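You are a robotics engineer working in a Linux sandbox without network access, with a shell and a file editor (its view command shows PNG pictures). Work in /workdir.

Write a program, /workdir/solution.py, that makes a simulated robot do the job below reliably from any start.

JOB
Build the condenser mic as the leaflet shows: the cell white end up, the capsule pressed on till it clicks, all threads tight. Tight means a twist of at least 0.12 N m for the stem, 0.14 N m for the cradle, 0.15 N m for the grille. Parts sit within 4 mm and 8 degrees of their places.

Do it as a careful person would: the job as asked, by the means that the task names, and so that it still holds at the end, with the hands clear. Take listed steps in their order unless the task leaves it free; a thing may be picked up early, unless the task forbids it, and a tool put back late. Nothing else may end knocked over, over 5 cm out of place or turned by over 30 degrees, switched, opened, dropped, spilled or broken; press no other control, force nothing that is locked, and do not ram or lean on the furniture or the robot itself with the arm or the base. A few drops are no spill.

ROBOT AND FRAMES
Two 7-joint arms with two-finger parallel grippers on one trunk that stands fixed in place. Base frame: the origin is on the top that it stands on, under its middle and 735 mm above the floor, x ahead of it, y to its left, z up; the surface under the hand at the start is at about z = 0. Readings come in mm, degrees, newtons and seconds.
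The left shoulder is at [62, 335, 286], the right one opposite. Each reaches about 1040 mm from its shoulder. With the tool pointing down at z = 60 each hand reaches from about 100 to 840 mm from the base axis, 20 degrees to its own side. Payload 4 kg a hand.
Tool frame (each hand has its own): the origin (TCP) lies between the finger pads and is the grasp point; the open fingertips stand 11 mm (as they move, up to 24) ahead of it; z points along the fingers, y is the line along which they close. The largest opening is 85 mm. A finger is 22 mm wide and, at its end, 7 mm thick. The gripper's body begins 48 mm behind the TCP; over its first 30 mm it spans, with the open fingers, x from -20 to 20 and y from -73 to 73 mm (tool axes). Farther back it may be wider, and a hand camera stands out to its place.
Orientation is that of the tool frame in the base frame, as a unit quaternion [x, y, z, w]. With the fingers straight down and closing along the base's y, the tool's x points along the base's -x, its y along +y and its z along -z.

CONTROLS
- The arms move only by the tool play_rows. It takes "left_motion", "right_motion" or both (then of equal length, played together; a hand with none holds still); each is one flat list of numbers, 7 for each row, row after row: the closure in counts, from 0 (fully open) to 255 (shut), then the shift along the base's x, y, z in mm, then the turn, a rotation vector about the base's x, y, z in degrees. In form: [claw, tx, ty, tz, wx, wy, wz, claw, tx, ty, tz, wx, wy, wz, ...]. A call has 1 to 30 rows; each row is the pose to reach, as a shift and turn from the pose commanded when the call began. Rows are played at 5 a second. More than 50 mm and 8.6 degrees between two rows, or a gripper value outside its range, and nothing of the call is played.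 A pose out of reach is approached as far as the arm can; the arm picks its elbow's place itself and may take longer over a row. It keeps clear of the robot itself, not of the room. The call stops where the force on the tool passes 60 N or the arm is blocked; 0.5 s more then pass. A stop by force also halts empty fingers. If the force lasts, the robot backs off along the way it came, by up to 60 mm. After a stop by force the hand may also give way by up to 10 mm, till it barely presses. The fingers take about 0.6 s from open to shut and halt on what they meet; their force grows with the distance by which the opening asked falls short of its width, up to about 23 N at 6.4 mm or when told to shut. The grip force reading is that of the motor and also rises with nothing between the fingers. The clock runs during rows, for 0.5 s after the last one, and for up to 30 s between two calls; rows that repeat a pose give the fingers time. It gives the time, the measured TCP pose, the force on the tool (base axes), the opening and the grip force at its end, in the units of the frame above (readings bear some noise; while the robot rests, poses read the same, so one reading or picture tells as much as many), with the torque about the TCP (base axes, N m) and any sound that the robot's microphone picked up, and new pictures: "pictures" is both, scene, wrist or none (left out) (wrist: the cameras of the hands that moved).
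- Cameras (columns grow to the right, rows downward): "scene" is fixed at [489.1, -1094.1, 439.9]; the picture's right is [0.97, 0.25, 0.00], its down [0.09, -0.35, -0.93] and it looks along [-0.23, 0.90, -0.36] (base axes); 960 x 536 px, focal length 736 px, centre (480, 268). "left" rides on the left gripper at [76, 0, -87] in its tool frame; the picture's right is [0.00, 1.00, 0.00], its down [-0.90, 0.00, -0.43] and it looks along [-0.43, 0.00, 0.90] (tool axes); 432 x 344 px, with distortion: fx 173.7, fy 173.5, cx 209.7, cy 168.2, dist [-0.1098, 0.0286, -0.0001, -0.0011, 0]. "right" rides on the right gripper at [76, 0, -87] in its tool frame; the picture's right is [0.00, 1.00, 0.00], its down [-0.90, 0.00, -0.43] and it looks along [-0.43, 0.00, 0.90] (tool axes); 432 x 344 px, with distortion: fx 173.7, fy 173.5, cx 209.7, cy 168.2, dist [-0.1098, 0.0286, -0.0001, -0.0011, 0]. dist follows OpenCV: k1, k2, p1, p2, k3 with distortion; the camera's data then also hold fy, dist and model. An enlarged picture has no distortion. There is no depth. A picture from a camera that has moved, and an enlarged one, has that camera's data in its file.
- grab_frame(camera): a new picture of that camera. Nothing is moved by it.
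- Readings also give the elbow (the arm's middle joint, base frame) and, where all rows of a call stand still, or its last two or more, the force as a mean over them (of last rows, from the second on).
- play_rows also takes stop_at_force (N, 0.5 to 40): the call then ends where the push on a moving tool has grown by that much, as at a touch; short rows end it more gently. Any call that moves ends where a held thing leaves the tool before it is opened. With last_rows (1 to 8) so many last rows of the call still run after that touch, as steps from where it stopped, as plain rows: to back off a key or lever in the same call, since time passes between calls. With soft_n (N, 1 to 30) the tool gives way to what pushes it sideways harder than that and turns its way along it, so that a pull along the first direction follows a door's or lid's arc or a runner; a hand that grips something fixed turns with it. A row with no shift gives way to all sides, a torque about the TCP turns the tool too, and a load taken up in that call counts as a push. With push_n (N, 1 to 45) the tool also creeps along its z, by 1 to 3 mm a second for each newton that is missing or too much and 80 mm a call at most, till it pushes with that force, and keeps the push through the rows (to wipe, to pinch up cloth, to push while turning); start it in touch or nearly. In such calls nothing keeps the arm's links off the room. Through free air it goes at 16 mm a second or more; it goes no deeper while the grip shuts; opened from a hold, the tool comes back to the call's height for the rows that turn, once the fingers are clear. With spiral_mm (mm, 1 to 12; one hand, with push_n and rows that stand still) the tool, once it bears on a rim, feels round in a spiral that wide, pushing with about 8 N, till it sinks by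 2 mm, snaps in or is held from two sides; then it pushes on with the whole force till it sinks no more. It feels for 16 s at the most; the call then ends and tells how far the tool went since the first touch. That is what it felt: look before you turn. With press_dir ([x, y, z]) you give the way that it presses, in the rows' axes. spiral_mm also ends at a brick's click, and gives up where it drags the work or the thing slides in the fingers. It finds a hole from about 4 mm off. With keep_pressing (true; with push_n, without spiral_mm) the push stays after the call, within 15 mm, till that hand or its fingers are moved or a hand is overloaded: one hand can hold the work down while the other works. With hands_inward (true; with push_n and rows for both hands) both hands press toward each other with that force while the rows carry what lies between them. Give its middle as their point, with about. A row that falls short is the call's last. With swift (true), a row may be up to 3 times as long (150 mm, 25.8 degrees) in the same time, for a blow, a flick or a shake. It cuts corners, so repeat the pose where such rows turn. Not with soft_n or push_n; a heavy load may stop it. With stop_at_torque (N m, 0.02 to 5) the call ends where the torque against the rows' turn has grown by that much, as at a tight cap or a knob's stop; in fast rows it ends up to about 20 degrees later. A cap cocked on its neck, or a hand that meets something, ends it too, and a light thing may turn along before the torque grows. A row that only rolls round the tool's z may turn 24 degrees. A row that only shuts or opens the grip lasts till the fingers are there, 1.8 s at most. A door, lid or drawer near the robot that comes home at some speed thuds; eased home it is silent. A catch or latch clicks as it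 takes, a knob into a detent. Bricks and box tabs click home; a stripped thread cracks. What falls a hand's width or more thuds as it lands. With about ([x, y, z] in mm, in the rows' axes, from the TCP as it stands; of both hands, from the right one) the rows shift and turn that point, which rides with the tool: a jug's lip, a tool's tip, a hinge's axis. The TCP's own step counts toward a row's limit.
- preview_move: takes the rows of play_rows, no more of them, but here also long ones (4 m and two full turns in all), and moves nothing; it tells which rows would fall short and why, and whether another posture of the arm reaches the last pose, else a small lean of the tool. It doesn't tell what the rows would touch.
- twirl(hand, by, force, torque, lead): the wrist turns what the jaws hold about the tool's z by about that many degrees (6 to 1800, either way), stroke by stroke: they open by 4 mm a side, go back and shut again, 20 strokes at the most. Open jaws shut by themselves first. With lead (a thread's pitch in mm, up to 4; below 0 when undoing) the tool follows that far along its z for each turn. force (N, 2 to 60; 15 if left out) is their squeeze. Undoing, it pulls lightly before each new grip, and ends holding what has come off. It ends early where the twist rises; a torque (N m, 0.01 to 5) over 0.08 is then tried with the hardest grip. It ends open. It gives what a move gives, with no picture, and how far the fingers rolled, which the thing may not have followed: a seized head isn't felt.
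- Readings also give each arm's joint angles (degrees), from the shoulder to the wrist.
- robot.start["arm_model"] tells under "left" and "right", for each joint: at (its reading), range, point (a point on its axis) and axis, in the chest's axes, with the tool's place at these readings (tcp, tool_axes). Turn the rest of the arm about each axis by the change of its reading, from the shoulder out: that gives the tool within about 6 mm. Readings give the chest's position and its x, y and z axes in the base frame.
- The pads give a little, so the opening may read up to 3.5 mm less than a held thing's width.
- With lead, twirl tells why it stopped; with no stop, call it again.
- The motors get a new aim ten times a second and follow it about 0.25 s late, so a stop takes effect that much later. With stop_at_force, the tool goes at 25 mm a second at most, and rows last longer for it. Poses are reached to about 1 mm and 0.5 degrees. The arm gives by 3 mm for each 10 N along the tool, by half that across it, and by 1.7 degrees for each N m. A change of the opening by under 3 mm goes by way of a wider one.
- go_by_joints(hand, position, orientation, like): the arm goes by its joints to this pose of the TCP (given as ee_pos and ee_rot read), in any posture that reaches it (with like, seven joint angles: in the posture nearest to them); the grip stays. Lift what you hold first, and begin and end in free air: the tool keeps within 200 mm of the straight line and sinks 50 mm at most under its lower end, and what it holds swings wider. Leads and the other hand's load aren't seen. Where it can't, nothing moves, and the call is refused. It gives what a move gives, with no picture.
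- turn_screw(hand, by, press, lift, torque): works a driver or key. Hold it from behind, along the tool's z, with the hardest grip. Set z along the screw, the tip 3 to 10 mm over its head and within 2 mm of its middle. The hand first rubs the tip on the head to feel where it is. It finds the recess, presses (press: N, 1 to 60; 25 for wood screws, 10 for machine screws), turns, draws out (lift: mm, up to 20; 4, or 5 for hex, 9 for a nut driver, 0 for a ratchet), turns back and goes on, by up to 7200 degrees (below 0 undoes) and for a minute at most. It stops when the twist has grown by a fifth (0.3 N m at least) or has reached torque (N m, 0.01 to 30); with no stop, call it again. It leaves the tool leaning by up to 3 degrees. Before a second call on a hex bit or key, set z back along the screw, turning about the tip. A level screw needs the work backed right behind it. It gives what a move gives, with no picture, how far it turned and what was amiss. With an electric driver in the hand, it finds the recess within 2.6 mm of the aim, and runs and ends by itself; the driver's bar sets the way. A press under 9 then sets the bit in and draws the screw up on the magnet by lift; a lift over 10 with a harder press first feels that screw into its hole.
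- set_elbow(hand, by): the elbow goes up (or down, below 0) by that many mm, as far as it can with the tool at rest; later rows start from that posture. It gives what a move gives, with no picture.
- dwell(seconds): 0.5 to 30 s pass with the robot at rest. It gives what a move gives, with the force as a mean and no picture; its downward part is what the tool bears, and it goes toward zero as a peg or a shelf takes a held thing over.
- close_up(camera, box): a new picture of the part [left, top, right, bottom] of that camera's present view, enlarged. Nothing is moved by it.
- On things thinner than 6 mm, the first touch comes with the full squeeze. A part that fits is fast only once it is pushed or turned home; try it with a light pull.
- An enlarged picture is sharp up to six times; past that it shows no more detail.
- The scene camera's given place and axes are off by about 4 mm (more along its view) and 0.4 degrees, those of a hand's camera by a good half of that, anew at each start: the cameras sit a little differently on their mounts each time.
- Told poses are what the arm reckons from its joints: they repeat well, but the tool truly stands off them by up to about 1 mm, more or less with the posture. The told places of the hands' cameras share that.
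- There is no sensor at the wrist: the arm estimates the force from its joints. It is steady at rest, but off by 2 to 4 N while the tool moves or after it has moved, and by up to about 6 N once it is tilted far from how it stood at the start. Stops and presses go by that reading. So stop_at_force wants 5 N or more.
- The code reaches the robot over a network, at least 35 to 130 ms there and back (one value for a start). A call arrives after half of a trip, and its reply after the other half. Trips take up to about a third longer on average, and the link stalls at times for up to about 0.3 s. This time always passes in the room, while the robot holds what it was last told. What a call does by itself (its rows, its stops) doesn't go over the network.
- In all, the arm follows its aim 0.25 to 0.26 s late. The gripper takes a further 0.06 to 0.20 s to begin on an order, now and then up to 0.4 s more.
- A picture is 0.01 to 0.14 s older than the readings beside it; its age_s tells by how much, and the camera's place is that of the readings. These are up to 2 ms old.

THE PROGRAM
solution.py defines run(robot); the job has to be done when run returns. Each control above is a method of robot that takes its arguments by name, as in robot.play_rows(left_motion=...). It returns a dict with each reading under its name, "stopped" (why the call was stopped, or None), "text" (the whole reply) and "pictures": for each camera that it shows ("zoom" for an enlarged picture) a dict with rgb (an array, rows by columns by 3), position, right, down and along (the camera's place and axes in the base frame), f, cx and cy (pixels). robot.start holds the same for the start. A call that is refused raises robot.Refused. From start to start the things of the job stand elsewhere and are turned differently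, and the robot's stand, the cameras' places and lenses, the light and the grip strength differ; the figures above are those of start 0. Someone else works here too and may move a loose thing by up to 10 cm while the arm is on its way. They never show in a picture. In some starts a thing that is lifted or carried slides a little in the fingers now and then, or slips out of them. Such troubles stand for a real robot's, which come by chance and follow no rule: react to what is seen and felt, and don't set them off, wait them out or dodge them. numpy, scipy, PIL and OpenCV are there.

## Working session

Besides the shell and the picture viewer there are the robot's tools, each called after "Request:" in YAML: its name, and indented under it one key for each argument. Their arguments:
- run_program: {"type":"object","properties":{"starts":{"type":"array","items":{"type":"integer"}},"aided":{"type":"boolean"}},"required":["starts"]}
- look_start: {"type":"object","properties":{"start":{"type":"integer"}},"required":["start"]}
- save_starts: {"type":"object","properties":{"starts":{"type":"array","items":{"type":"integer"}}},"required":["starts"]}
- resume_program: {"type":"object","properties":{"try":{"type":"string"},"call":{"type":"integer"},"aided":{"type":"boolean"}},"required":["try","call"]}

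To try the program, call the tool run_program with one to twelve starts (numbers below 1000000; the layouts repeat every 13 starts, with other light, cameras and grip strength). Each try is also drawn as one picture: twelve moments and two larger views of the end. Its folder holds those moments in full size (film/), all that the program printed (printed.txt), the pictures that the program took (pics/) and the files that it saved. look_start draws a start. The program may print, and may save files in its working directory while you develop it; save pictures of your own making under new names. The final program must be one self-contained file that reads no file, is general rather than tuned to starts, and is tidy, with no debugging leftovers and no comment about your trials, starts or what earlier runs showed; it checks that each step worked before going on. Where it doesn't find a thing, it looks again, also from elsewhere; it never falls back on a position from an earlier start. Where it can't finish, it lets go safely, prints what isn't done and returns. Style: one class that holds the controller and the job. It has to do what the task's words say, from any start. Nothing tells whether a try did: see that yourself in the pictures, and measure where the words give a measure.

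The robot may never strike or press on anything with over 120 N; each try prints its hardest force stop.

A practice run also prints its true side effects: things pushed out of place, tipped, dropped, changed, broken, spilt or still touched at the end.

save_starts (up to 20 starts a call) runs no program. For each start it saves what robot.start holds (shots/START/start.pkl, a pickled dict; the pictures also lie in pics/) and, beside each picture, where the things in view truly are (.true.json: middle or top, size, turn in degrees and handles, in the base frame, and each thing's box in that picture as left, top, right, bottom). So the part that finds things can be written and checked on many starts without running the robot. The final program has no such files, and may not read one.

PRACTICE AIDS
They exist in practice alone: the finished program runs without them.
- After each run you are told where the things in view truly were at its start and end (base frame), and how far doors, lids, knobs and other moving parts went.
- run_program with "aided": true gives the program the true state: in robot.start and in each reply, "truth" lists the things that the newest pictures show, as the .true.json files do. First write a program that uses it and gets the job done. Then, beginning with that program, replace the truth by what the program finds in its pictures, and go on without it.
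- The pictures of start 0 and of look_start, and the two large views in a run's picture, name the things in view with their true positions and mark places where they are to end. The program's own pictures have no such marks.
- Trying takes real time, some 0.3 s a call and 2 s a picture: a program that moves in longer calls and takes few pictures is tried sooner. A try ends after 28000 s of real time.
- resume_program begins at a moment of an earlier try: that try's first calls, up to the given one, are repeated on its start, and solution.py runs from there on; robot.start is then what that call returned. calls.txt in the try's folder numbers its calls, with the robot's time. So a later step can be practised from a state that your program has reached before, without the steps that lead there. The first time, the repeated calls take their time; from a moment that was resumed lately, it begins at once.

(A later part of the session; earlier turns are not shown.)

```bash
cd /workdir; ls; ls dev dev/src; wc -l dev/src/*.py dev/mic.py; cat solution.py
```

```text
dev
pics
runs
shots
solution.py
start0
dev:
__pycache__
ba.py
build.sh
cal1.pkl
cal1.py
cal2.pkl
cal2.py
cal3.py
cal4.py
col.py
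cstat.py
d11.py
d7.py
dbg.py
dbgrun.py
det.py
e1.py
e2.py
e3.py
e4.py
e5.py
ed.py
ev.py
fake.py
ff.py
mic.py
o1.txt
o2.txt
rs.py
src
src_023
stat.pkl
t.py
tf.py
top.py
v.py
worlds
worlds_old
x.py
yaws.py

dev/src:
10_head.py
20_kit.py
30_geometry.py
40_shapes.py
45_sight.py
47_find.py
48_grasps.py
50_motion.py
60_look.py
70_handle.py
80_job.py
    28 dev/src/10_head.py
   111 dev/src/20_kit.py
   197 dev/src/30_geometry.py
   183 dev/src/40_shapes.py
    86 dev/src/45_sight.py
   285 dev/src/47_find.py
    60 dev/src/48_grasps.py
   331 dev/src/50_motion.py
   275 dev/src/60_look.py
   199 dev/src/70_handle.py
   276 dev/src/80_job.py
  2031 dev/mic.py
  4062 total
import sys
sys.path.insert(0, '/workdir/dev')
from dbgrun import run
```

```bash
cd /workdir/dev; cat src/10_head.py src/20_kit.py src/30_geometry.py
```

```text
"""Builds the condenser microphone that the leaflet shows.

One hand does the assembly and finds everything with its own camera: the known shapes of the
parts are fitted to the edges and colours in its pictures. A part that lies, leans or can't be
taken from straight above is first stood up on a free spot. The other hand fetches what the first
can't reach and holds the body while the grille is tightened.

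Lengths are in mm, angles in degrees, forces in N, twists in N m.
"""
import functools
import heapq
import itertools
import re
from types import SimpleNamespace as Record

import cv2
import numpy as np
from scipy import ndimage
from scipy.spatial.transform import Rotation

HANDS = ("left", "right")
OTHER = {"left": "right", "right": "left"}
UP = np.array([0.0, 0.0, 1.0])
CORNERS = np.array([(x, y, z) for x in (-1, 1) for y in (-1, 1) for z in (-1, 1)])
OPEN = 85.1
PICTURE = np.array([432, 344])
CAMERA = Record(offset=(75.7, 0, -87.4), turn=(-20, -20, 88.3))  # as drawn, in the tool frame

# ---------------------------------------------------------------------------------------------
# The kit. A round thing is an outline of (radius, height, finish up to the next corner), from the
# middle of its underside round to the middle of its top. Blocks are (middle, half sizes).
# ---------------------------------------------------------------------------------------------
OUTLINES = {
    "stem": [(0, 12, "bore"), (4.8, 12, "bore"), (4.8, 0, "steel"), (10.3, 0, "steel"),
             (10.3, 12, "steel"), (9.45, 12.4, "steel"), (9.45, 39.5, "steel"), (4, 40.3, "steel"),
             (4, 48.2, "steel"), (3.05, 49, "steel"), (0, 49, None)],
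    "cradle": [(4.3, 11, "dark"), (4.3, 0, "dark"), (26.8, 0, "dark"), (26.8, 36, "dark"),
               (21.7, 36, "dark"), (21.7, 11, "dark"), (4.3, 11, None)],
    "body": [(0, 0, "brass"), (21.05, 0, "brass"), (21.05, 69.1, "brass"), (16.5, 70.3, "gold"),
             (16.5, 80.3, "gold"), (7.5, 81, "bore"), (7.5, 40, "bore"), (0, 40, None)],
    "cell": [(0, 0, "steel"), (7.05, 0, "green"), (7.05, 36, "white"), (7.05, 49, "white"),
             (2.7, 49.2, "steel"), (2.7, 50.7, "steel"), (0, 50.7, None)],
    "capsule": [(0, 10, "bore"), (7.5, 10, "bore"), (7.5, 0, "white"), (12.8, 0, "white"),
                (12.8, 9.6, "gold"), (12.95, 17.8, "gold"), (10.65, 19, "gold"), (0, 19, None)],
    "head": [(0, 80.3, "gold"), (16.5, 80.3, "gold"), (12.8, 81, "white"), (12.8, 90.6, "gold"),
             (12.95, 98.8, "gold"), (10.65, 100, "gold"), (0, 100, None)],  # the body's top and the capsule
    "ring": [(17.3, 0, "red"), (21.55, 0, "red"), (21.55, 3.2, "red"), (17.3, 3.9, "red"),
             (17.3, 0, None)],
    "grille": [(0, 40, "bore"), (16.8, 40, "bore"), (16.8, 0, "steel"), (21.45, 0, "steel"),
               (21.45, 9.5, "steel"), (21.45, 43.3, "steel"), (18.2, 47.2, "steel"), (0, 49, None)],
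    "filter": [(0, 3, "dark"), (32, 3, "dark"), (32, 0, "dark"), (36, 0, "dark"), (36, 8, "dark"),
               (32, 8, "dark"), (32, 5, "dark"), (0, 5, None)],
    "foot": [(0, 0, "dark"), (64.3, 0, "dark"), (64.3, 11.2, "dark"), (61, 14, "dark"),
             (11.3, 14, "dark"), (11.3, 18, "dark"), (5, 18, "steel"), (5, 28.5, "steel"),
             (4.1, 29.4, "steel"), (0, 29.4, None)],
}
BLOCKS = {
    "foot": [((0, -49.4, 26), (10.6, 8.4, 13.3)), ((0, -49.4, 39.4), (5.15, 3.15, 0.01))],
    "socket": [((0, -49.4, 39.3), (10.6, 8.4, 0.01)), ((0, -49.4, 39.4), (5.15, 3.15, 0.01))],
    "filter": [((0, -95, 4), (4.6, 59, 2.6))],
    "board": [((0, 0, 4.5), (280, 90, 4.5)), ((220, 45, 22), (15, 13, 13)),
              ((110, -55, 16), (11, 11, 7)), ((245, -45, 13), (6, 25, 4))],
    "leaflet": [((0, 0.5, 148.5), (210, 0.5, 148.5))],
}
LINES = {"fingers": [((x0, side * y0, z0), (x1, side * y1, z1)) for side in (-1, 1)
                     for x0, y0, z0, x1, y1, z1 in ((11.5, 44.15, -25, 11.5, 44.15, 5),
                                                    (11.5, 49.25, -25, 11.5, 49.25, 5),
                                                    (-11.1, 43, -14, -11.1, 43, 5),
                                                    (-6, 43, 10.45, 6, 43, 10.45),
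                                                    (11.5, 44.7, -27.8, 11.5, 48.7, -27.8))],
         "leaflet": [((-201.3, 0, 7.4), (201.3, 0, 7.4))]
                    + [((x, 0, 7.4), (x, 0, 240)) for x in (-201.3, 201.3)]}
SPACING = {"fingers": 1.0, "socket": 1.0, "head": 1.0, "board": 8.0, "leaflet": 8.0}
# Each finish's tones beside those of the table's wood, and their spread
FINISHES = {
    "wood": ((-0.1, 0, 0), (0.35, 0.035, 0.05)),
    "blue": ((-0.4, -0.33, 0.39), (0.35, 0.045, 0.045)),
    "paper": ((0.2, -0.07, 0.14), (0.3, 0.025, 0.03)),
    "white": ((0.1, -0.09, 0.16), (0.35, 0.05, 0.06)),
    "steel": ((0.1, -0.12, 0.21), (0.4, 0.05, 0.06)),
    "brass": ((-0.1, -0.03, 0.0), (0.5, 0.06, 0.14)),
    "gold": ((-0.25, 0.07, -0.62), (0.45, 0.1, 0.25)),
    "green": ((-0.8, -0.55, -0.1), (0.35, 0.2, 0.18)),
    "red": ((-0.5, 0.9, 0.33), (0.45, 0.3, 0.1)),
    "dark": ((-1.4, -0.12, 0.21), (0.45, 0.06, 0.09)),
    "bore": ((-1.6, 0, -0.1), (0.5, 0.2, 0.4)),
}
MIRRORS = ("steel", "brass", "gold")
LOOSE = ("cradle", "body", "grille", "cell", "capsule", "ring", "stem")  # the plainest to see first
LEAFLET_LEAN = 29.4
BOARD_HALF = np.array([280.0, 90.0])
BOARD_TOP = 9.0
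WALL = 430.0  # nothing reaches farther behind the board's middle line than this

# Where the ring and the pop filter are kept on the board: base and turn
HOLDERS = {"ring": ((245, -45, 17), (0, 0, 0)), "filter": ((220, 49, 163), (90, 0, 0))}
FILTER_TIP = np.array([0.0, -154.0, 4.0])
SOCKET = np.array([0.0, -49.4, 0.0])

# The leaflet's steps: what each part goes on, and how high its lower end stands over the foot's
# underside as it meets that, once it is past the rim, as it is let go and in the end.
STEPS = {
    "stem": Record(on="foot", meets=29.4, inside=27.2, rests=24, ends=18),
    "cradle": Record(on="stem", meets=67, inside=65.4, rests=63, ends=58),
    "body": Record(on="cradle", meets=94, inside=80, rests=69, ends=69),
    "cell": Record(on="body", meets=150, inside=135, rests=116, ends=109),
    "capsule": Record(on="body", meets=160, inside=156, rests=150, ends=150),
    "ring": Record(on="body", meets=150, inside=147.5, rests=143, ends=139),
    "grille": Record(on="body", meets=150, inside=148.4, rests=146, ends=143),
    "filter": Record(on="foot", meets=39.4, inside=19, rests=14.5, ends=14.5),
}
# A thread is tightened in steps of `creep` till it lastingly takes `twist`. The fingers slip on the
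# thin stem soon above its twist, but the cradle's passes through it and tightens it further.
THREADS = {
    "stem": Record(pitch=1.5, creep=8.0, twist=0.13),
    "cradle": Record(pitch=1.25, creep=1.5, twist=0.3),
    "grille": Record(pitch=1.0, creep=1.5, twist=0.3),
}
# How a part is gripped: its width, the stretch of its flank that the pads may hold, and how high
# the fingertips stand on it when it is taken from above: at best, and where there is less room.
GRIPS = {
    "stem": Record(width=18.9, flank=(13, 39.5), tips=(16.8,)),
    "cradle": Record(width=53.8, flank=(0, 36), tips=(16.4,)),
    "body": Record(width=42.1, flank=(0, 69), tips=(41, 43)),
    "cell": Record(width=14.1, flank=(0, 49), tips=(34, 37)),
    "capsule": Record(width=25.7, flank=(0, 18), tips=(3.5, 6.5)),
    "ring": Record(width=43.0, flank=(0, 3.5), tips=(-3, -1, 1.3)),
    "grille": Record(width=42.9, flank=(0, 43), tips=(28,)),
    "filter": Record(width=8.0),
}
PLAY = 12.0  # how much wider than a part the fingers open
HOVER = 65.0  # how far back along the fingers the hand stands for its first close look
LIFT = 50.0
SPINS = 48  # grasps are tried from so many sides
STROKE = 220.0
WRIST_END = 140.0
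TIME_LIMIT = 2400.0  # no new attempt is begun after so many seconds


# ---------------------------------------------------------------------------------------------
# Geometry
# ---------------------------------------------------------------------------------------------
def norm(v):
    return np.linalg.norm(v, axis=-1)


def unit(v):
    v = np.asarray(v, float)
    return v / np.maximum(norm(v), 1e-9)[..., None]


def turn(vector):
    """The matrix of a rotation vector in degrees (or of a stack of them)."""
    return Rotation.from_rotvec(np.array(vector, float), degrees=True).as_matrix()


def turn_between(start, end):
    """The rotation vector that takes the axes `start` to the axes `end`."""
    return Rotation.from_matrix(end @ start.T).as_rotvec(degrees=True)


def angle_between(a, b):
    return np.degrees(np.arccos(np.clip(np.sum(unit(a) * unit(b), -1), -1, 1)))


def turn_onto(start, end):
    """The matrix of the least turn that takes one direction to another."""
    return turn(unit(np.cross(start, end) + 1e-12) * angle_between(start, end)[..., None])


def heading(angle):
    a = np.radians(angle)
    return np.stack([np.cos(a), np.sin(a), 0 * a], -1)


def axes_along(z):
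    """Some axes (as columns) whose third is z."""
    z = unit(z)
    helper = np.where(np.abs(z[..., :1]) < 0.9, [1.0, 0, 0], [0, 1.0, 0])
    y = unit(np.cross(z, helper))
    return np.stack([np.cross(y, z), y, z], -1)


def fingers_down(yaw):
    """Tool axes with the fingers down and the camera's side toward the heading `yaw`."""
    x = heading(np.asarray(yaw, float))
    z = np.broadcast_to(-UP, x.shape)
    return np.stack([x, np.cross(z, x), z], -1)


def box(centre, axes, half):
    return Record(round=False, centre=np.asarray(centre, float), axes=axes, half=np.array(half))


def rod(start, end, radius):
    start, end = np.asarray(start, float), np.asarray(end, float)
    return Record(round=True, centre=(start + end) / 2, axes=axes_along(end - start),
                  half=np.array([radius, radius, norm(end - start) / 2]))


def distance(solid, points):
    """Signed distance of points from a box or a rod."""
    local = (points - solid.centre) @ solid.axes
    if solid.round:
        excess = np.stack([np.hypot(local[..., 0], local[..., 1]), np.abs(local[..., 2])], -1)
        excess -= solid.half[1:]
    else:
        excess = np.abs(local) - solid.half
    return norm(np.maximum(excess, 0)) + np.minimum(excess.max(-1), 0)


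def gap(solids, points, radii):
    """The least gap between the solids and a cloud of balls (last axis), for each cloud."""
    least = np.full(points.shape[:-2], 1e3)
    if least.size:
        flat = points.reshape(-1, 3)
        low, high = flat.min(0) - 120, flat.max(0) + 120
        for solid in solids:
            reach = np.abs(solid.axes) @ solid.half
            if np.all(solid.centre + reach > low) and np.all(solid.centre - reach < high):
                least = np.minimum(least, (distance(solid, points) - radii).min(-1))
    return least


def placed(points, position, axes):
    """Points given in a frame, for a pose of that frame or a stack of poses."""
    return np.asarray(position)[..., None, :] + points @ np.swapaxes(axes, -1, -2)


def tool_poses(held, bases, axes):
    """The tool poses that bring a thing given in the tool frame to a pose or a stack of poses."""
    tool = axes @ held.axes.T
    return bases - tool @ held.base, tool


def tip_reach(opening):
    """How far the fingertips stand ahead of the TCP."""
    return np.sqrt(57.15 ** 2 - (opening / 2 - 5.5) ** 2) - 32.8


def finger_solids(position, axes, opening):
    """The fingers and the palm, as they hide things from the hand's camera."""
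    y, tip = opening / 2, tip_reach(opening)
    blocks = [((0, y + 3.5, tip - 19), (11.5, 3.5, 19)), ((0, y + 9, tip - 25), (8, 5, 19)),
              ((0, y + 20, tip - 52), (14, 20, 16)), ((0, 37, -70), (20, 37, 20))]
    return [box(position + axes @ (np.array(centre) * (1, side, 1)), axes, half)
            for centre, half in blocks for side in (-1, 1)]


def hand_balls(opening):
    """The gripper, its camera and the wrist as balls in the tool frame: x, y, z, radius."""
    y, tip = opening / 2, tip_reach(opening)
    finger = [(x, y + dy, tip, 0) for x in (-11, 0, 11) for dy in (0, 7)]
    finger += [(x, y + 3.5, tip - back, 3.5) for x in (-7.5, 0, 7.5) for back in (4, 11, 19, 28)]
    finger += [(x, y + 7, tip - back, 6.5) for x in (-5, 5) for back in (11, 20, 29, 37)]
    finger += [(x, y + dy, tip - back, 9) for x in (-6, 6) for dy, back in ((9, 44), (18, 47))]
    for t in (0, 0.33, 0.67, 1):
        outer = np.interp(t, (0, 1), (y + 26, 57)), np.interp(t, (0, 1), (tip - 50, -62 - 0.6 * y))
        inner = np.interp(t, (0, 1), (y + 7, 13)), np.interp(t, (0, 1), (tip - 44, -75))
        finger += [(x, *outer, 10) for x in (-6, 6)] + [(x, *inner, 7) for x in (-13, 13)]
    side = finger + [(0, 8, -68, 20), (0, 22, -86, 23), (-42, 7, -95, 16), (-42, 7, -111, 16),
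                     (80, 6, -100, 22), (58, 28, -151, 23)]
    middle = [(50, 0, -118, 12), (58, 0, -151, 23), (0, 0, -125, 41), (0, 0, -155, 45)]
    middle += [(0, 0, z, 50) for z in (-190, -230, -270, -310)]
    balls = np.vstack([side, np.array(side) * [1, -1, 1, 1], middle])
    balls[:, 3] += np.clip(0.07 * (tip - 20 - balls[:, 2]), 0, 8)
    return balls


# ---------------------------------------------------------------------------------------------
# The arms
# ---------------------------------------------------------------------------------------------
def arm_from(model, chest, chest_axes):
    """An arm's joints and tool in the base frame, restated for all joints at zero."""
    arm = Record(points=np.array(model["point"]) @ chest_axes + chest,
                 axes=unit(np.array(model["axis"]) @ chest_axes),
                 tcp=np.array(model["tcp"]) @ chest_axes + chest,
                 tool=(np.array(model["tool_axes"]) @ chest_axes).T,
                 limits=np.array(model["range"]))
    arm.tcp, arm.tool, arm.points, arm.axes = forward(arm, -np.array(model["at"]))
    arm.signs = np.sign([arm.axes[i, 1 if i % 2 else 2] for i in range(7)])
    arm.shoulder = np.append(arm.points[0, :2], arm.points[1, 2])
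    arm.lengths = np.diff([arm.points[1, 2], arm.points[3, 2], arm.points[5, 2], arm.tcp[2]])
    return arm


def forward(arm, angles):
    """TCP, tool axes, joint places and joint axes for a posture or a stack of postures."""
    angles = np.asarray(angles, float)
    rotation = np.broadcast_to(np.eye(3), angles.shape[:-1] + (3, 3))
    shift = np.zeros(angles.shape[:-1] + (3,))
    points, axes = [], []
    for i, (point, axis) in enumerate(zip(arm.points, arm.axes)):
        points.append(rotation @ point + shift)
        axes.append(rotation @ axis)
        rotation = rotation @ turn(angles[..., i, None] * axis)
        shift = points[-1] - rotation @ point
    return rotation @ arm.tcp + shift, rotation @ arm.tool, np.stack(points, -2), np.stack(axes, -2)


def inverse(arm, positions, axes, flipped=False):
    """Elbow-up postures for a stack of tool poses, and how far each stays from the joints' ends."""
    upper, fore, hand = arm.lengths
    aim = np.array(positions, float)
    for _ in range(2):
        wrist = aim - hand * axes[:, :, 2] - arm.shoulder
        span = norm(wrist)
        bend = np.arccos(np.clip((span ** 2 - upper ** 2 - fore ** 2) / (2 * upper * fore), -1, 1))
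        swing = np.arctan2(wrist[:, 1], wrist[:, 0])
        lean = (np.arctan2(norm(wrist[:, :2]), wrist[:, 2])
                - np.arctan2(fore * np.sin(bend), upper + fore * np.cos(bend)))
        forearm = Rotation.from_euler("ZY", np.c_[swing, lean + bend]).as_matrix()
        rest = np.swapaxes(forearm, 1, 2) @ axes @ arm.tool.T
        way = -1 if flipped else 1
        roll = np.arctan2(way * rest[:, 1, 2], way * rest[:, 0, 2])
        pitch = way * np.arccos(np.clip(rest[:, 2, 2], -1, 1))
        twist = np.arctan2(way * rest[:, 2, 1], -way * rest[:, 2, 0])
        angles = np.degrees(np.c_[swing, lean, 0 * lean, bend, roll, pitch, twist]) * arm.signs
        aim += np.clip(positions - forward(arm, angles)[0], -20, 20)
    room = np.minimum(angles - arm.limits[:, 0], arm.limits[:, 1] - angles)
    return angles, (room - [10, 8, 0, 3, 15, 6, 20] - [0, 0, 0, 12, 0, 0, 0]
                    * (angles < 60)).min(1)


def link_balls(points):
    """Centres of balls along the upper arm and the forearm, from the joints' places."""
    t = np.linspace(0, 1, 7)[:, None]
    shoulder, elbow, wrist = (points[..., i, None, :] for i in (1, 3, 5))
    return np.concatenate([shoulder + t[2:] * (elbow - shoulder), elbow + t[1:] * (wrist - elbow)], -2)


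TRUNK = [rod((0, 0, 0), (0, 0, 90), 50), box((-29, 0, 96), np.eye(3), (98, 36, 13)),
         rod((-15, 0, 100), (-245, 0, 1100), 30)]
LINK_RADIUS = 55.0
```

```bash
cd /workdir/dev; cat src/40_shapes.py src/45_sight.py src/48_grasps.py
```

```text
# ---------------------------------------------------------------------------------------------
# Things: a name from the kit, a base point and axes
# ---------------------------------------------------------------------------------------------
def thing_at(name, base, axes):
    return Record(name=name, base=np.array(base, float), axes=axes)


def out_of_frame(thing, position, axes):
    """A thing given in a frame, restated in the frame outside that."""
    return thing_at(thing.name, position + axes @ thing.base, axes @ thing.axes)


def into_frame(thing, position, axes):
    return thing_at(thing.name, (thing.base - position) @ axes, axes.T @ thing.axes)


def end_of(thing):
    """The end of a part that goes in first, and the direction that is to point up."""
    if thing.name == "filter":
        return thing.base + thing.axes @ FILTER_TIP, thing.axes[:, 1]
    return thing.base, thing.axes[:, 2]


@functools.cache
def outline_of(name):
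    return np.array([corner[:2] for corner in OUTLINES.get(name, [(0, 0)])], float)


def size_of(name):
    """A round thing's radius and length."""
    return outline_of(name).max(0)


def middle_of(thing):
    return thing.base + thing.axes[:, 2] * size_of(thing.name)[1] / 2


def ring_of(count):
    return heading(np.arange(count) * 360 / count)


@functools.cache
def section_of(name):
    """The inside of an outline as a picture, four pixels to the mm."""
    section = np.zeros((400, 400), np.uint8)
    cv2.fillPoly(section, [np.round(np.where(outline_of(name) == 0, (-9, 0), outline_of(name)) * 4
                                    + (0, 8)).astype(np.int32)], 1)
    return cv2.erode(section, np.ones((3, 3))) > 0


def is_hidden(name, points, eye):
    """Which of its own points a thing hides from an eye, all in the thing's frame."""
    steps = np.geomspace(1, 90, 28)[:, None, None]
    sight = points + steps * unit(eye - points)
    radius = np.clip(np.round(4 * norm(sight[..., :2])), 0, 399).astype(int)
    height = np.clip(np.round(4 * sight[..., 2] + 8), 0, 399).astype(int)
    hidden = section_of(name)[height, radius]
    for centre, half in BLOCKS.get(name, []):
        hidden |= np.all(np.abs(sight - centre) < np.array(half) - 0.15, -1)
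    return hidden.any(0)


@functools.cache
def creases_of(name, spacing):
    """Points along a thing's own edges, and the edges' directions."""
    points, directions = [np.zeros((0, 3))], [np.zeros((0, 3))]
    for radius, height in np.unique(outline_of(name), axis=0):
        if radius:
            ring = ring_of(max(12, int(2 * np.pi * radius / spacing)))
            points.append(radius * ring + height * UP)
            directions.append(np.cross(UP, ring))
    lines = list(LINES.get(name, []))
    for centre, half in BLOCKS.get(name, []):
        lines += [(centre + a * half, centre + b * half) for a in CORNERS for b in CORNERS
                  if np.sum(a < b) == 1 and np.all(a <= b)]
    for start, end in np.array(lines, float):
        count = int(norm(end - start) / spacing) + 1
        points.append(start + (np.arange(count)[:, None] + 0.5) / count * (end - start))
        directions.append(np.tile(unit(end - start), (count, 1)))
    return np.vstack(points), np.vstack(directions)


def edges_of(name, eye, spacing):
    """The edges and flanks of a thing that an eye sees, in the thing's frame."""
    points, directions = ([part] for part in creases_of(name, spacing))
    outline, far = outline_of(name), max(norm(eye[:2]), 1e-3)
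    for (radius, low), (next_radius, high) in zip(outline, outline[1:]):
        if abs(radius - next_radius) < 0.2 and high > low + 2 and radius < far:
            heights = np.arange(low + 1, high, spacing)[:, None]
            for side in (-1, 1):
                angle = np.arctan2(eye[1], eye[0]) + side * np.arccos(radius / far)
                points.append(radius * heading(np.degrees(angle)) + heights * UP)
                directions.append(UP + 0 * heights)
    points, directions = np.vstack(points), np.vstack(directions)
    seen = ~is_hidden(name, points, eye)
    return points[seen], directions[seen]


@functools.cache
def skin_of(name):
    """Patches of a round thing's surface: middles, normals, areas and finishes."""
    patches = []
    for (*start, finish), (*end, _) in zip(OUTLINES[name], OUTLINES[name][1:]):
        side = np.subtract(end, start)
        spacing = 2.5 + size_of(name)[0] / 7
        count = int(norm(side) / spacing) + 1
        for radius, height in start + (np.arange(count)[:, None] + 0.5) / count * side:
            ring = ring_of(max(5, int(2 * np.pi * radius / spacing)))
            area = 2 * np.pi * radius * norm(side) / count / len(ring)
            patches += [(radius * out + height * UP, unit(side[1] * out - side[0] * UP), area, finish)
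                        for out in ring]
    return tuple(np.array(column) for column in zip(*patches))


@functools.cache
def skin_seen(name, slant, skip):
    """The patches that an eye sees from `slant` degrees off the axis, toward the thing's x."""
    points, normals, areas, finishes = (column[::skip] for column in skin_of(name))
    toward = turn((0, slant, 0)) @ UP
    facing = normals @ toward
    seen = (facing > 0.15) & ~is_hidden(name, points, 400 * toward)
    return Record(points=points[seen], areas=(areas * facing)[seen],
                  mirrored=(2 * facing[:, None] * normals - toward)[seen],
                  is_mirror=np.isin(finishes[seen], MIRRORS),
                  finishes=np.array([list(FINISHES).index(finish) for finish in finishes[seen]]))


@functools.cache
def rods_of(name):
    """A round thing as a stack of rods: (low end, high end, radius) for each."""
    outline, rods = outline_of(name), []
    for (radius, low), (next_radius, high) in zip(outline, outline[1:]):
        if high > low:
            radius = max(radius, next_radius)
            if rods and rods[-1][2] - radius < 2:
                rods[-1] = (rods[-1][0], high, max(radius, rods[-1][2]))
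            elif radius:
                rods.append((low, high, radius))
    return rods


def solids_of(thing):
    axis = thing.axes[:, 2]
    solids = [rod(thing.base + low * axis, thing.base + high * axis, radius)
              for low, high, radius in rods_of(thing.name)]
    return solids + [box(thing.base + thing.axes @ centre, thing.axes, half)
                     for centre, half in BLOCKS.get(thing.name, [])]


@functools.cache
def shell_of(name):
    """Points on the outside of a thing, close enough together to stand for it."""
    points = [radius * ring_of(12) + height * UP for low, high, radius in rods_of(name)
              for height in np.linspace(low, high, int((high - low) / 12) + 2)]
    points += [np.vstack([share * size_of(name)[0] * ring_of(8) for share in (0.3, 0.65)])]
    points += [centre + CORNERS * half * (1, share, 1) for centre, half in BLOCKS.get(name, [])
               for share in (0.3, 0.65, 1)]
    return np.vstack(points)


def balls_of(thing):
    points = placed(shell_of(thing.name), thing.base, thing.axes)
    return np.c_[points, np.zeros(len(points))]


def ground_height(board, points):
    """The height of what is under points: the table, the board, the ring's bar or the foot."""
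    local, height = (points - board.base) @ board.axes, np.zeros(points.shape[:-1])
    for centre, half in (BLOCKS["board"][0], BLOCKS["board"][-1]):
        height[np.all(np.abs(local - centre)[..., :2] < half[:2], -1)] = centre[2] + half[2]
    if board.foot:
        _, top, radius = rods_of("foot")[0]
        height[norm((points - board.foot.base)[..., :2]) < radius] = board.foot.base[2] + top
    return height


def resting_bases(name, board, middles, axes):
    """The bases of a thing let down on the ground, for stacks of places and axes."""
    bases = middles - axes[..., 2] * size_of(name)[1] / 2
    shell = placed(shell_of(name), bases, axes)
    return bases + (ground_height(board, shell) - shell[..., 2]).max(-1)[..., None] * UP


# ---------------------------------------------------------------------------------------------
# Pictures
# ---------------------------------------------------------------------------------------------
def tones(rgb):
    """Brightness, redness and blueness on a log scale, where light only shifts the first."""
    red, green, blue = np.moveaxis(np.log(np.asarray(rgb, np.float32) + 12), -1, 0)
    return np.stack([(red + green + blue) / 3, red - green, blue - green], -1)


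def view_of(picture, eye, axes):
    """A picture with its camera, and with the strength and direction of its edges."""
    view = Record(tones=tones(cv2.GaussianBlur(picture["rgb"].astype(np.float32), (0, 0), 0.8)),
                  eye=eye, axes=axes, f=picture["f"], centre=np.array([picture["cx"], picture["cy"]]) - 0.5,
                  blind=np.zeros(picture["rgb"].shape[:2], np.float32))
    across, down = (cv2.Sobel(view.tones, -1, *way, scale=1 / 8) * (1, 1.5, 1.5) for way in ((1, 0), (0, 1)))
    grain = np.median(np.sum(across ** 2 + down ** 2, -1))
    view.edges = np.stack([np.sum(across ** 2 - down ** 2, -1), np.sum(2 * across * down, -1)], -1)
    view.edges = cv2.GaussianBlur((view.edges / (6 * grain + 3e-4)).astype(np.float32), (0, 0), 0.7)
    return view


def project(view, points):
    local = (points - view.eye) @ view.axes
    return view.centre + view.f * local[..., :2] / np.maximum(local[..., 2:], 1)


def sample(image, pixels, outside=0.0):
    """An image's values at pixels, in their arrangement."""
    flat = pixels.reshape(-1, 2).astype(np.float32)
    padded = np.vstack([flat, np.zeros((-len(flat) % 1024 + 1024, 2), np.float32)]).reshape(-1, 1024, 2)
    values = cv2.remap(image, padded, None, cv2.INTER_LINEAR, borderValue=(outside,) * 4)
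    return values.reshape(-1, *image.shape[2:])[:len(flat)].reshape(pixels.shape[:-1] + image.shape[2:])


def edge_clues(view, thing, blur):
    """Compares a thing's edges with a picture's, looking `blur` mm to either side.

    Gives for each edge point: where it is, the direction in which it was sought, how far off the
    picture's edge lies (mm), how sure that is (0 to 1), and the blur that was used.
    """
    eye = (view.eye - thing.base) @ thing.axes
    spacing = SPACING.get(thing.name, 2.0)
    points, directions = edges_of(thing.name, eye, spacing)
    points, directions = placed(points, thing.base, thing.axes), directions @ thing.axes.T
    seen = sample(view.blind, project(view, points), outside=1) < 0.01
    points, directions = points[seen], directions[seen]
    across = unit(np.cross(directions, points - view.eye))
    pixels = project(view, points)
    tangent = unit(project(view, points + 0.1 * directions) - pixels)
    normal = tangent[:, ::-1] * (1, -1)
    scale = np.sum((project(view, points + 0.1 * across) - pixels) * normal, -1) * 10
    width = np.maximum(blur * np.abs(scale), 0.9)
    steps = np.linspace(-3, 3, 2 * int(np.clip(4 * width.max(initial=0), 8, 60)) + 1)
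    tensor = sample(view.edges, pixels[:, None] + (width[:, None] * steps)[..., None] * normal[:, None])
    twice = np.stack([normal[:, 0] ** 2 - normal[:, 1] ** 2, 2 * normal[:, 0] * normal[:, 1]], -1)
    energy = np.maximum(np.sum(tensor * twice[:, None], -1), 0)
    crest = ndimage.maximum_filter1d(energy, 5 if blur * view.f > 600 else 7, axis=1)
    clue = (energy / (crest + 1e-6)) ** 4 * crest / (crest + 1) * np.exp(-steps ** 2 / 2)
    offset = (clue @ steps) / (clue.sum(1) + 1e-6) * width / scale
    return points, across, offset, clue.max(1, initial=0), width / np.abs(scale)


def refine(thing, views, slack, blurs=(3, 2, 1.2, 0.7, 0.4, 0.2, 0.2), pivot=None):
    """Moves a thing till its edges lie on those in the pictures, and notes their support.

    `slack` is how far it may be from where it is given: three shifts and three turns about the
    pivot, or six such rows for any other six ways to move.
    """
    slack = np.diag(slack) if np.ndim(slack) == 1 else np.array(slack)
    pivot = middle_of(thing) if pivot is None else pivot
    fitted, moved = thing_at(thing.name, thing.base, thing.axes), np.zeros(len(slack))
    for blur in np.repeat(blurs, 2):
        points, across, offset, sure, width = map(np.concatenate, zip(
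            *(edge_clues(view, fitted, blur) for view in views)))
        lever = points - pivot - (moved @ slack)[:3]
        effect = np.c_[across, np.radians(np.cross(lever, across))] @ slack.T
        weight = (sure / width) ** 2 / 2
        moved += np.linalg.solve(effect.T * weight @ effect + np.eye(len(slack)),
                                 1.3 * effect.T @ (weight * offset) - moved)
        shift, rotation = (moved @ slack)[:3], turn((moved @ slack)[3:])
        fitted.base, fitted.axes = pivot + shift + rotation @ (thing.base - pivot), rotation @ thing.axes
    fitted.support = sure.sum() / (len(sure) + 10)
    fitted.evidence = np.sum(sure - 0.25) * SPACING.get(thing.name, 2.0)
    return fitted


# ---------------------------------------------------------------------------------------------
# Grasps: stacks of tool poses in a part's frame
# ---------------------------------------------------------------------------------------------
def spun(positions, axes, count):
    """Each pose turned round the z axis in so many steps, along a new last axis of the stack."""
    spins = turn(np.arange(count)[:, None] * 360 / count * UP)
    return np.einsum("sij,...j->...si", spins, positions), spins @ axes[..., None, :, :]


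def on_thing(thing, positions, axes):
    """Poses given in a thing's frame, in the base frame."""
    return thing.base + positions @ thing.axes.T, thing.axes @ axes


@functools.cache
def top_grasps(name):
    """The grasps from above with which a part is put on. Only a thread needs them quite straight."""
    tip = tip_reach(GRIPS[name].width)
    if name == "filter":
        axes = np.array([[[1.0, 0, 0], [0, 0, -1], [0, 1, 0]], [[-1, 0, 0], [0, 0, -1], [0, -1, 0]]])
        return np.array([(0, 13 + tip, 4)] * 2), axes
    deep, *shallow = GRIPS[name].tips
    kinds = [(0, deep)] + list(itertools.product((0, -10, 10, -14, 14), shallow))
    slants, heights = np.array(kinds).T[..., None]
    axes = turn(slants * (0, 1, 0)) @ fingers_down(0)
    positions = heights * UP - tip * axes[:, :, 2] - slants / 4 * axes[:, :, 0]
    positions, axes = spun(positions, axes, SPINS)
    return positions.reshape(-1, 3), axes.reshape(-1, 3, 3)


@functools.cache
def slanted_grasps(name):
    """Grasps across a round part's flank from its +x side, and how weak each is.

    Each row has one direction of the hand; its columns are places of the pads on the flank.
    """
    grip, length = GRIPS[name], size_of(name)[1]
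    tip, balls = tip_reach(grip.width), hand_balls(grip.width + PLAY)
    heights, depths = grid(np.interp((0.3, 0.5, 0.7, 0.85), (0, 1), grip.flank),
                           (-2.5, 0, 2.5, 5, 9, 15)).reshape(-1, 3).T[:2, :, None]
    axes = np.array([[turn((0, slant, 0)) @ fingers_down(yaw)] * len(depths)
                     for slant in np.arange(0, 181, 7.5) for yaw in (0, 180)])
    positions = heights * UP + (depths - tip) * axes[..., 2]
    flank = np.linspace(*grip.flank, 40)
    line = (flank[:, None] * UP - positions[..., None, :]) @ axes
    on_pad = (np.abs(line[..., 0]) < 10.8) & (np.abs(line[..., 2] - tip + 18.5) < 18.3)
    contact = on_pad.mean(-1) * np.ptp(flank)
    off_balance = np.abs(on_pad @ flank / np.maximum(on_pad.sum(-1), 1) - length / 2)
    free = gap(solids_of(thing_at(name, (0, 0, 0), np.eye(3))), placed(balls[:, :3], positions, axes), balls[:, 3])
    weakness = 2 * np.maximum(20 - contact, 0) + 2 * np.maximum(8 - depths[:, 0], 0) + off_balance
    return positions, axes, np.where((contact > min(9.5, 0.55 * np.ptp(flank))) & (free > 2), weakness, np.inf)


def centred(held):
    """A part in the tool frame, as the shutting pads leave it."""
    middle, axis = middle_of(held), held.axes[:, 2]
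    squared = turn_onto(axis, axis * ((0, 1, 0) if held.name == "filter" else (1, 0, 1)))
    return thing_at(held.name, middle * (1, 0, 1) + squared @ (held.base - middle), squared @ held.axes)
```

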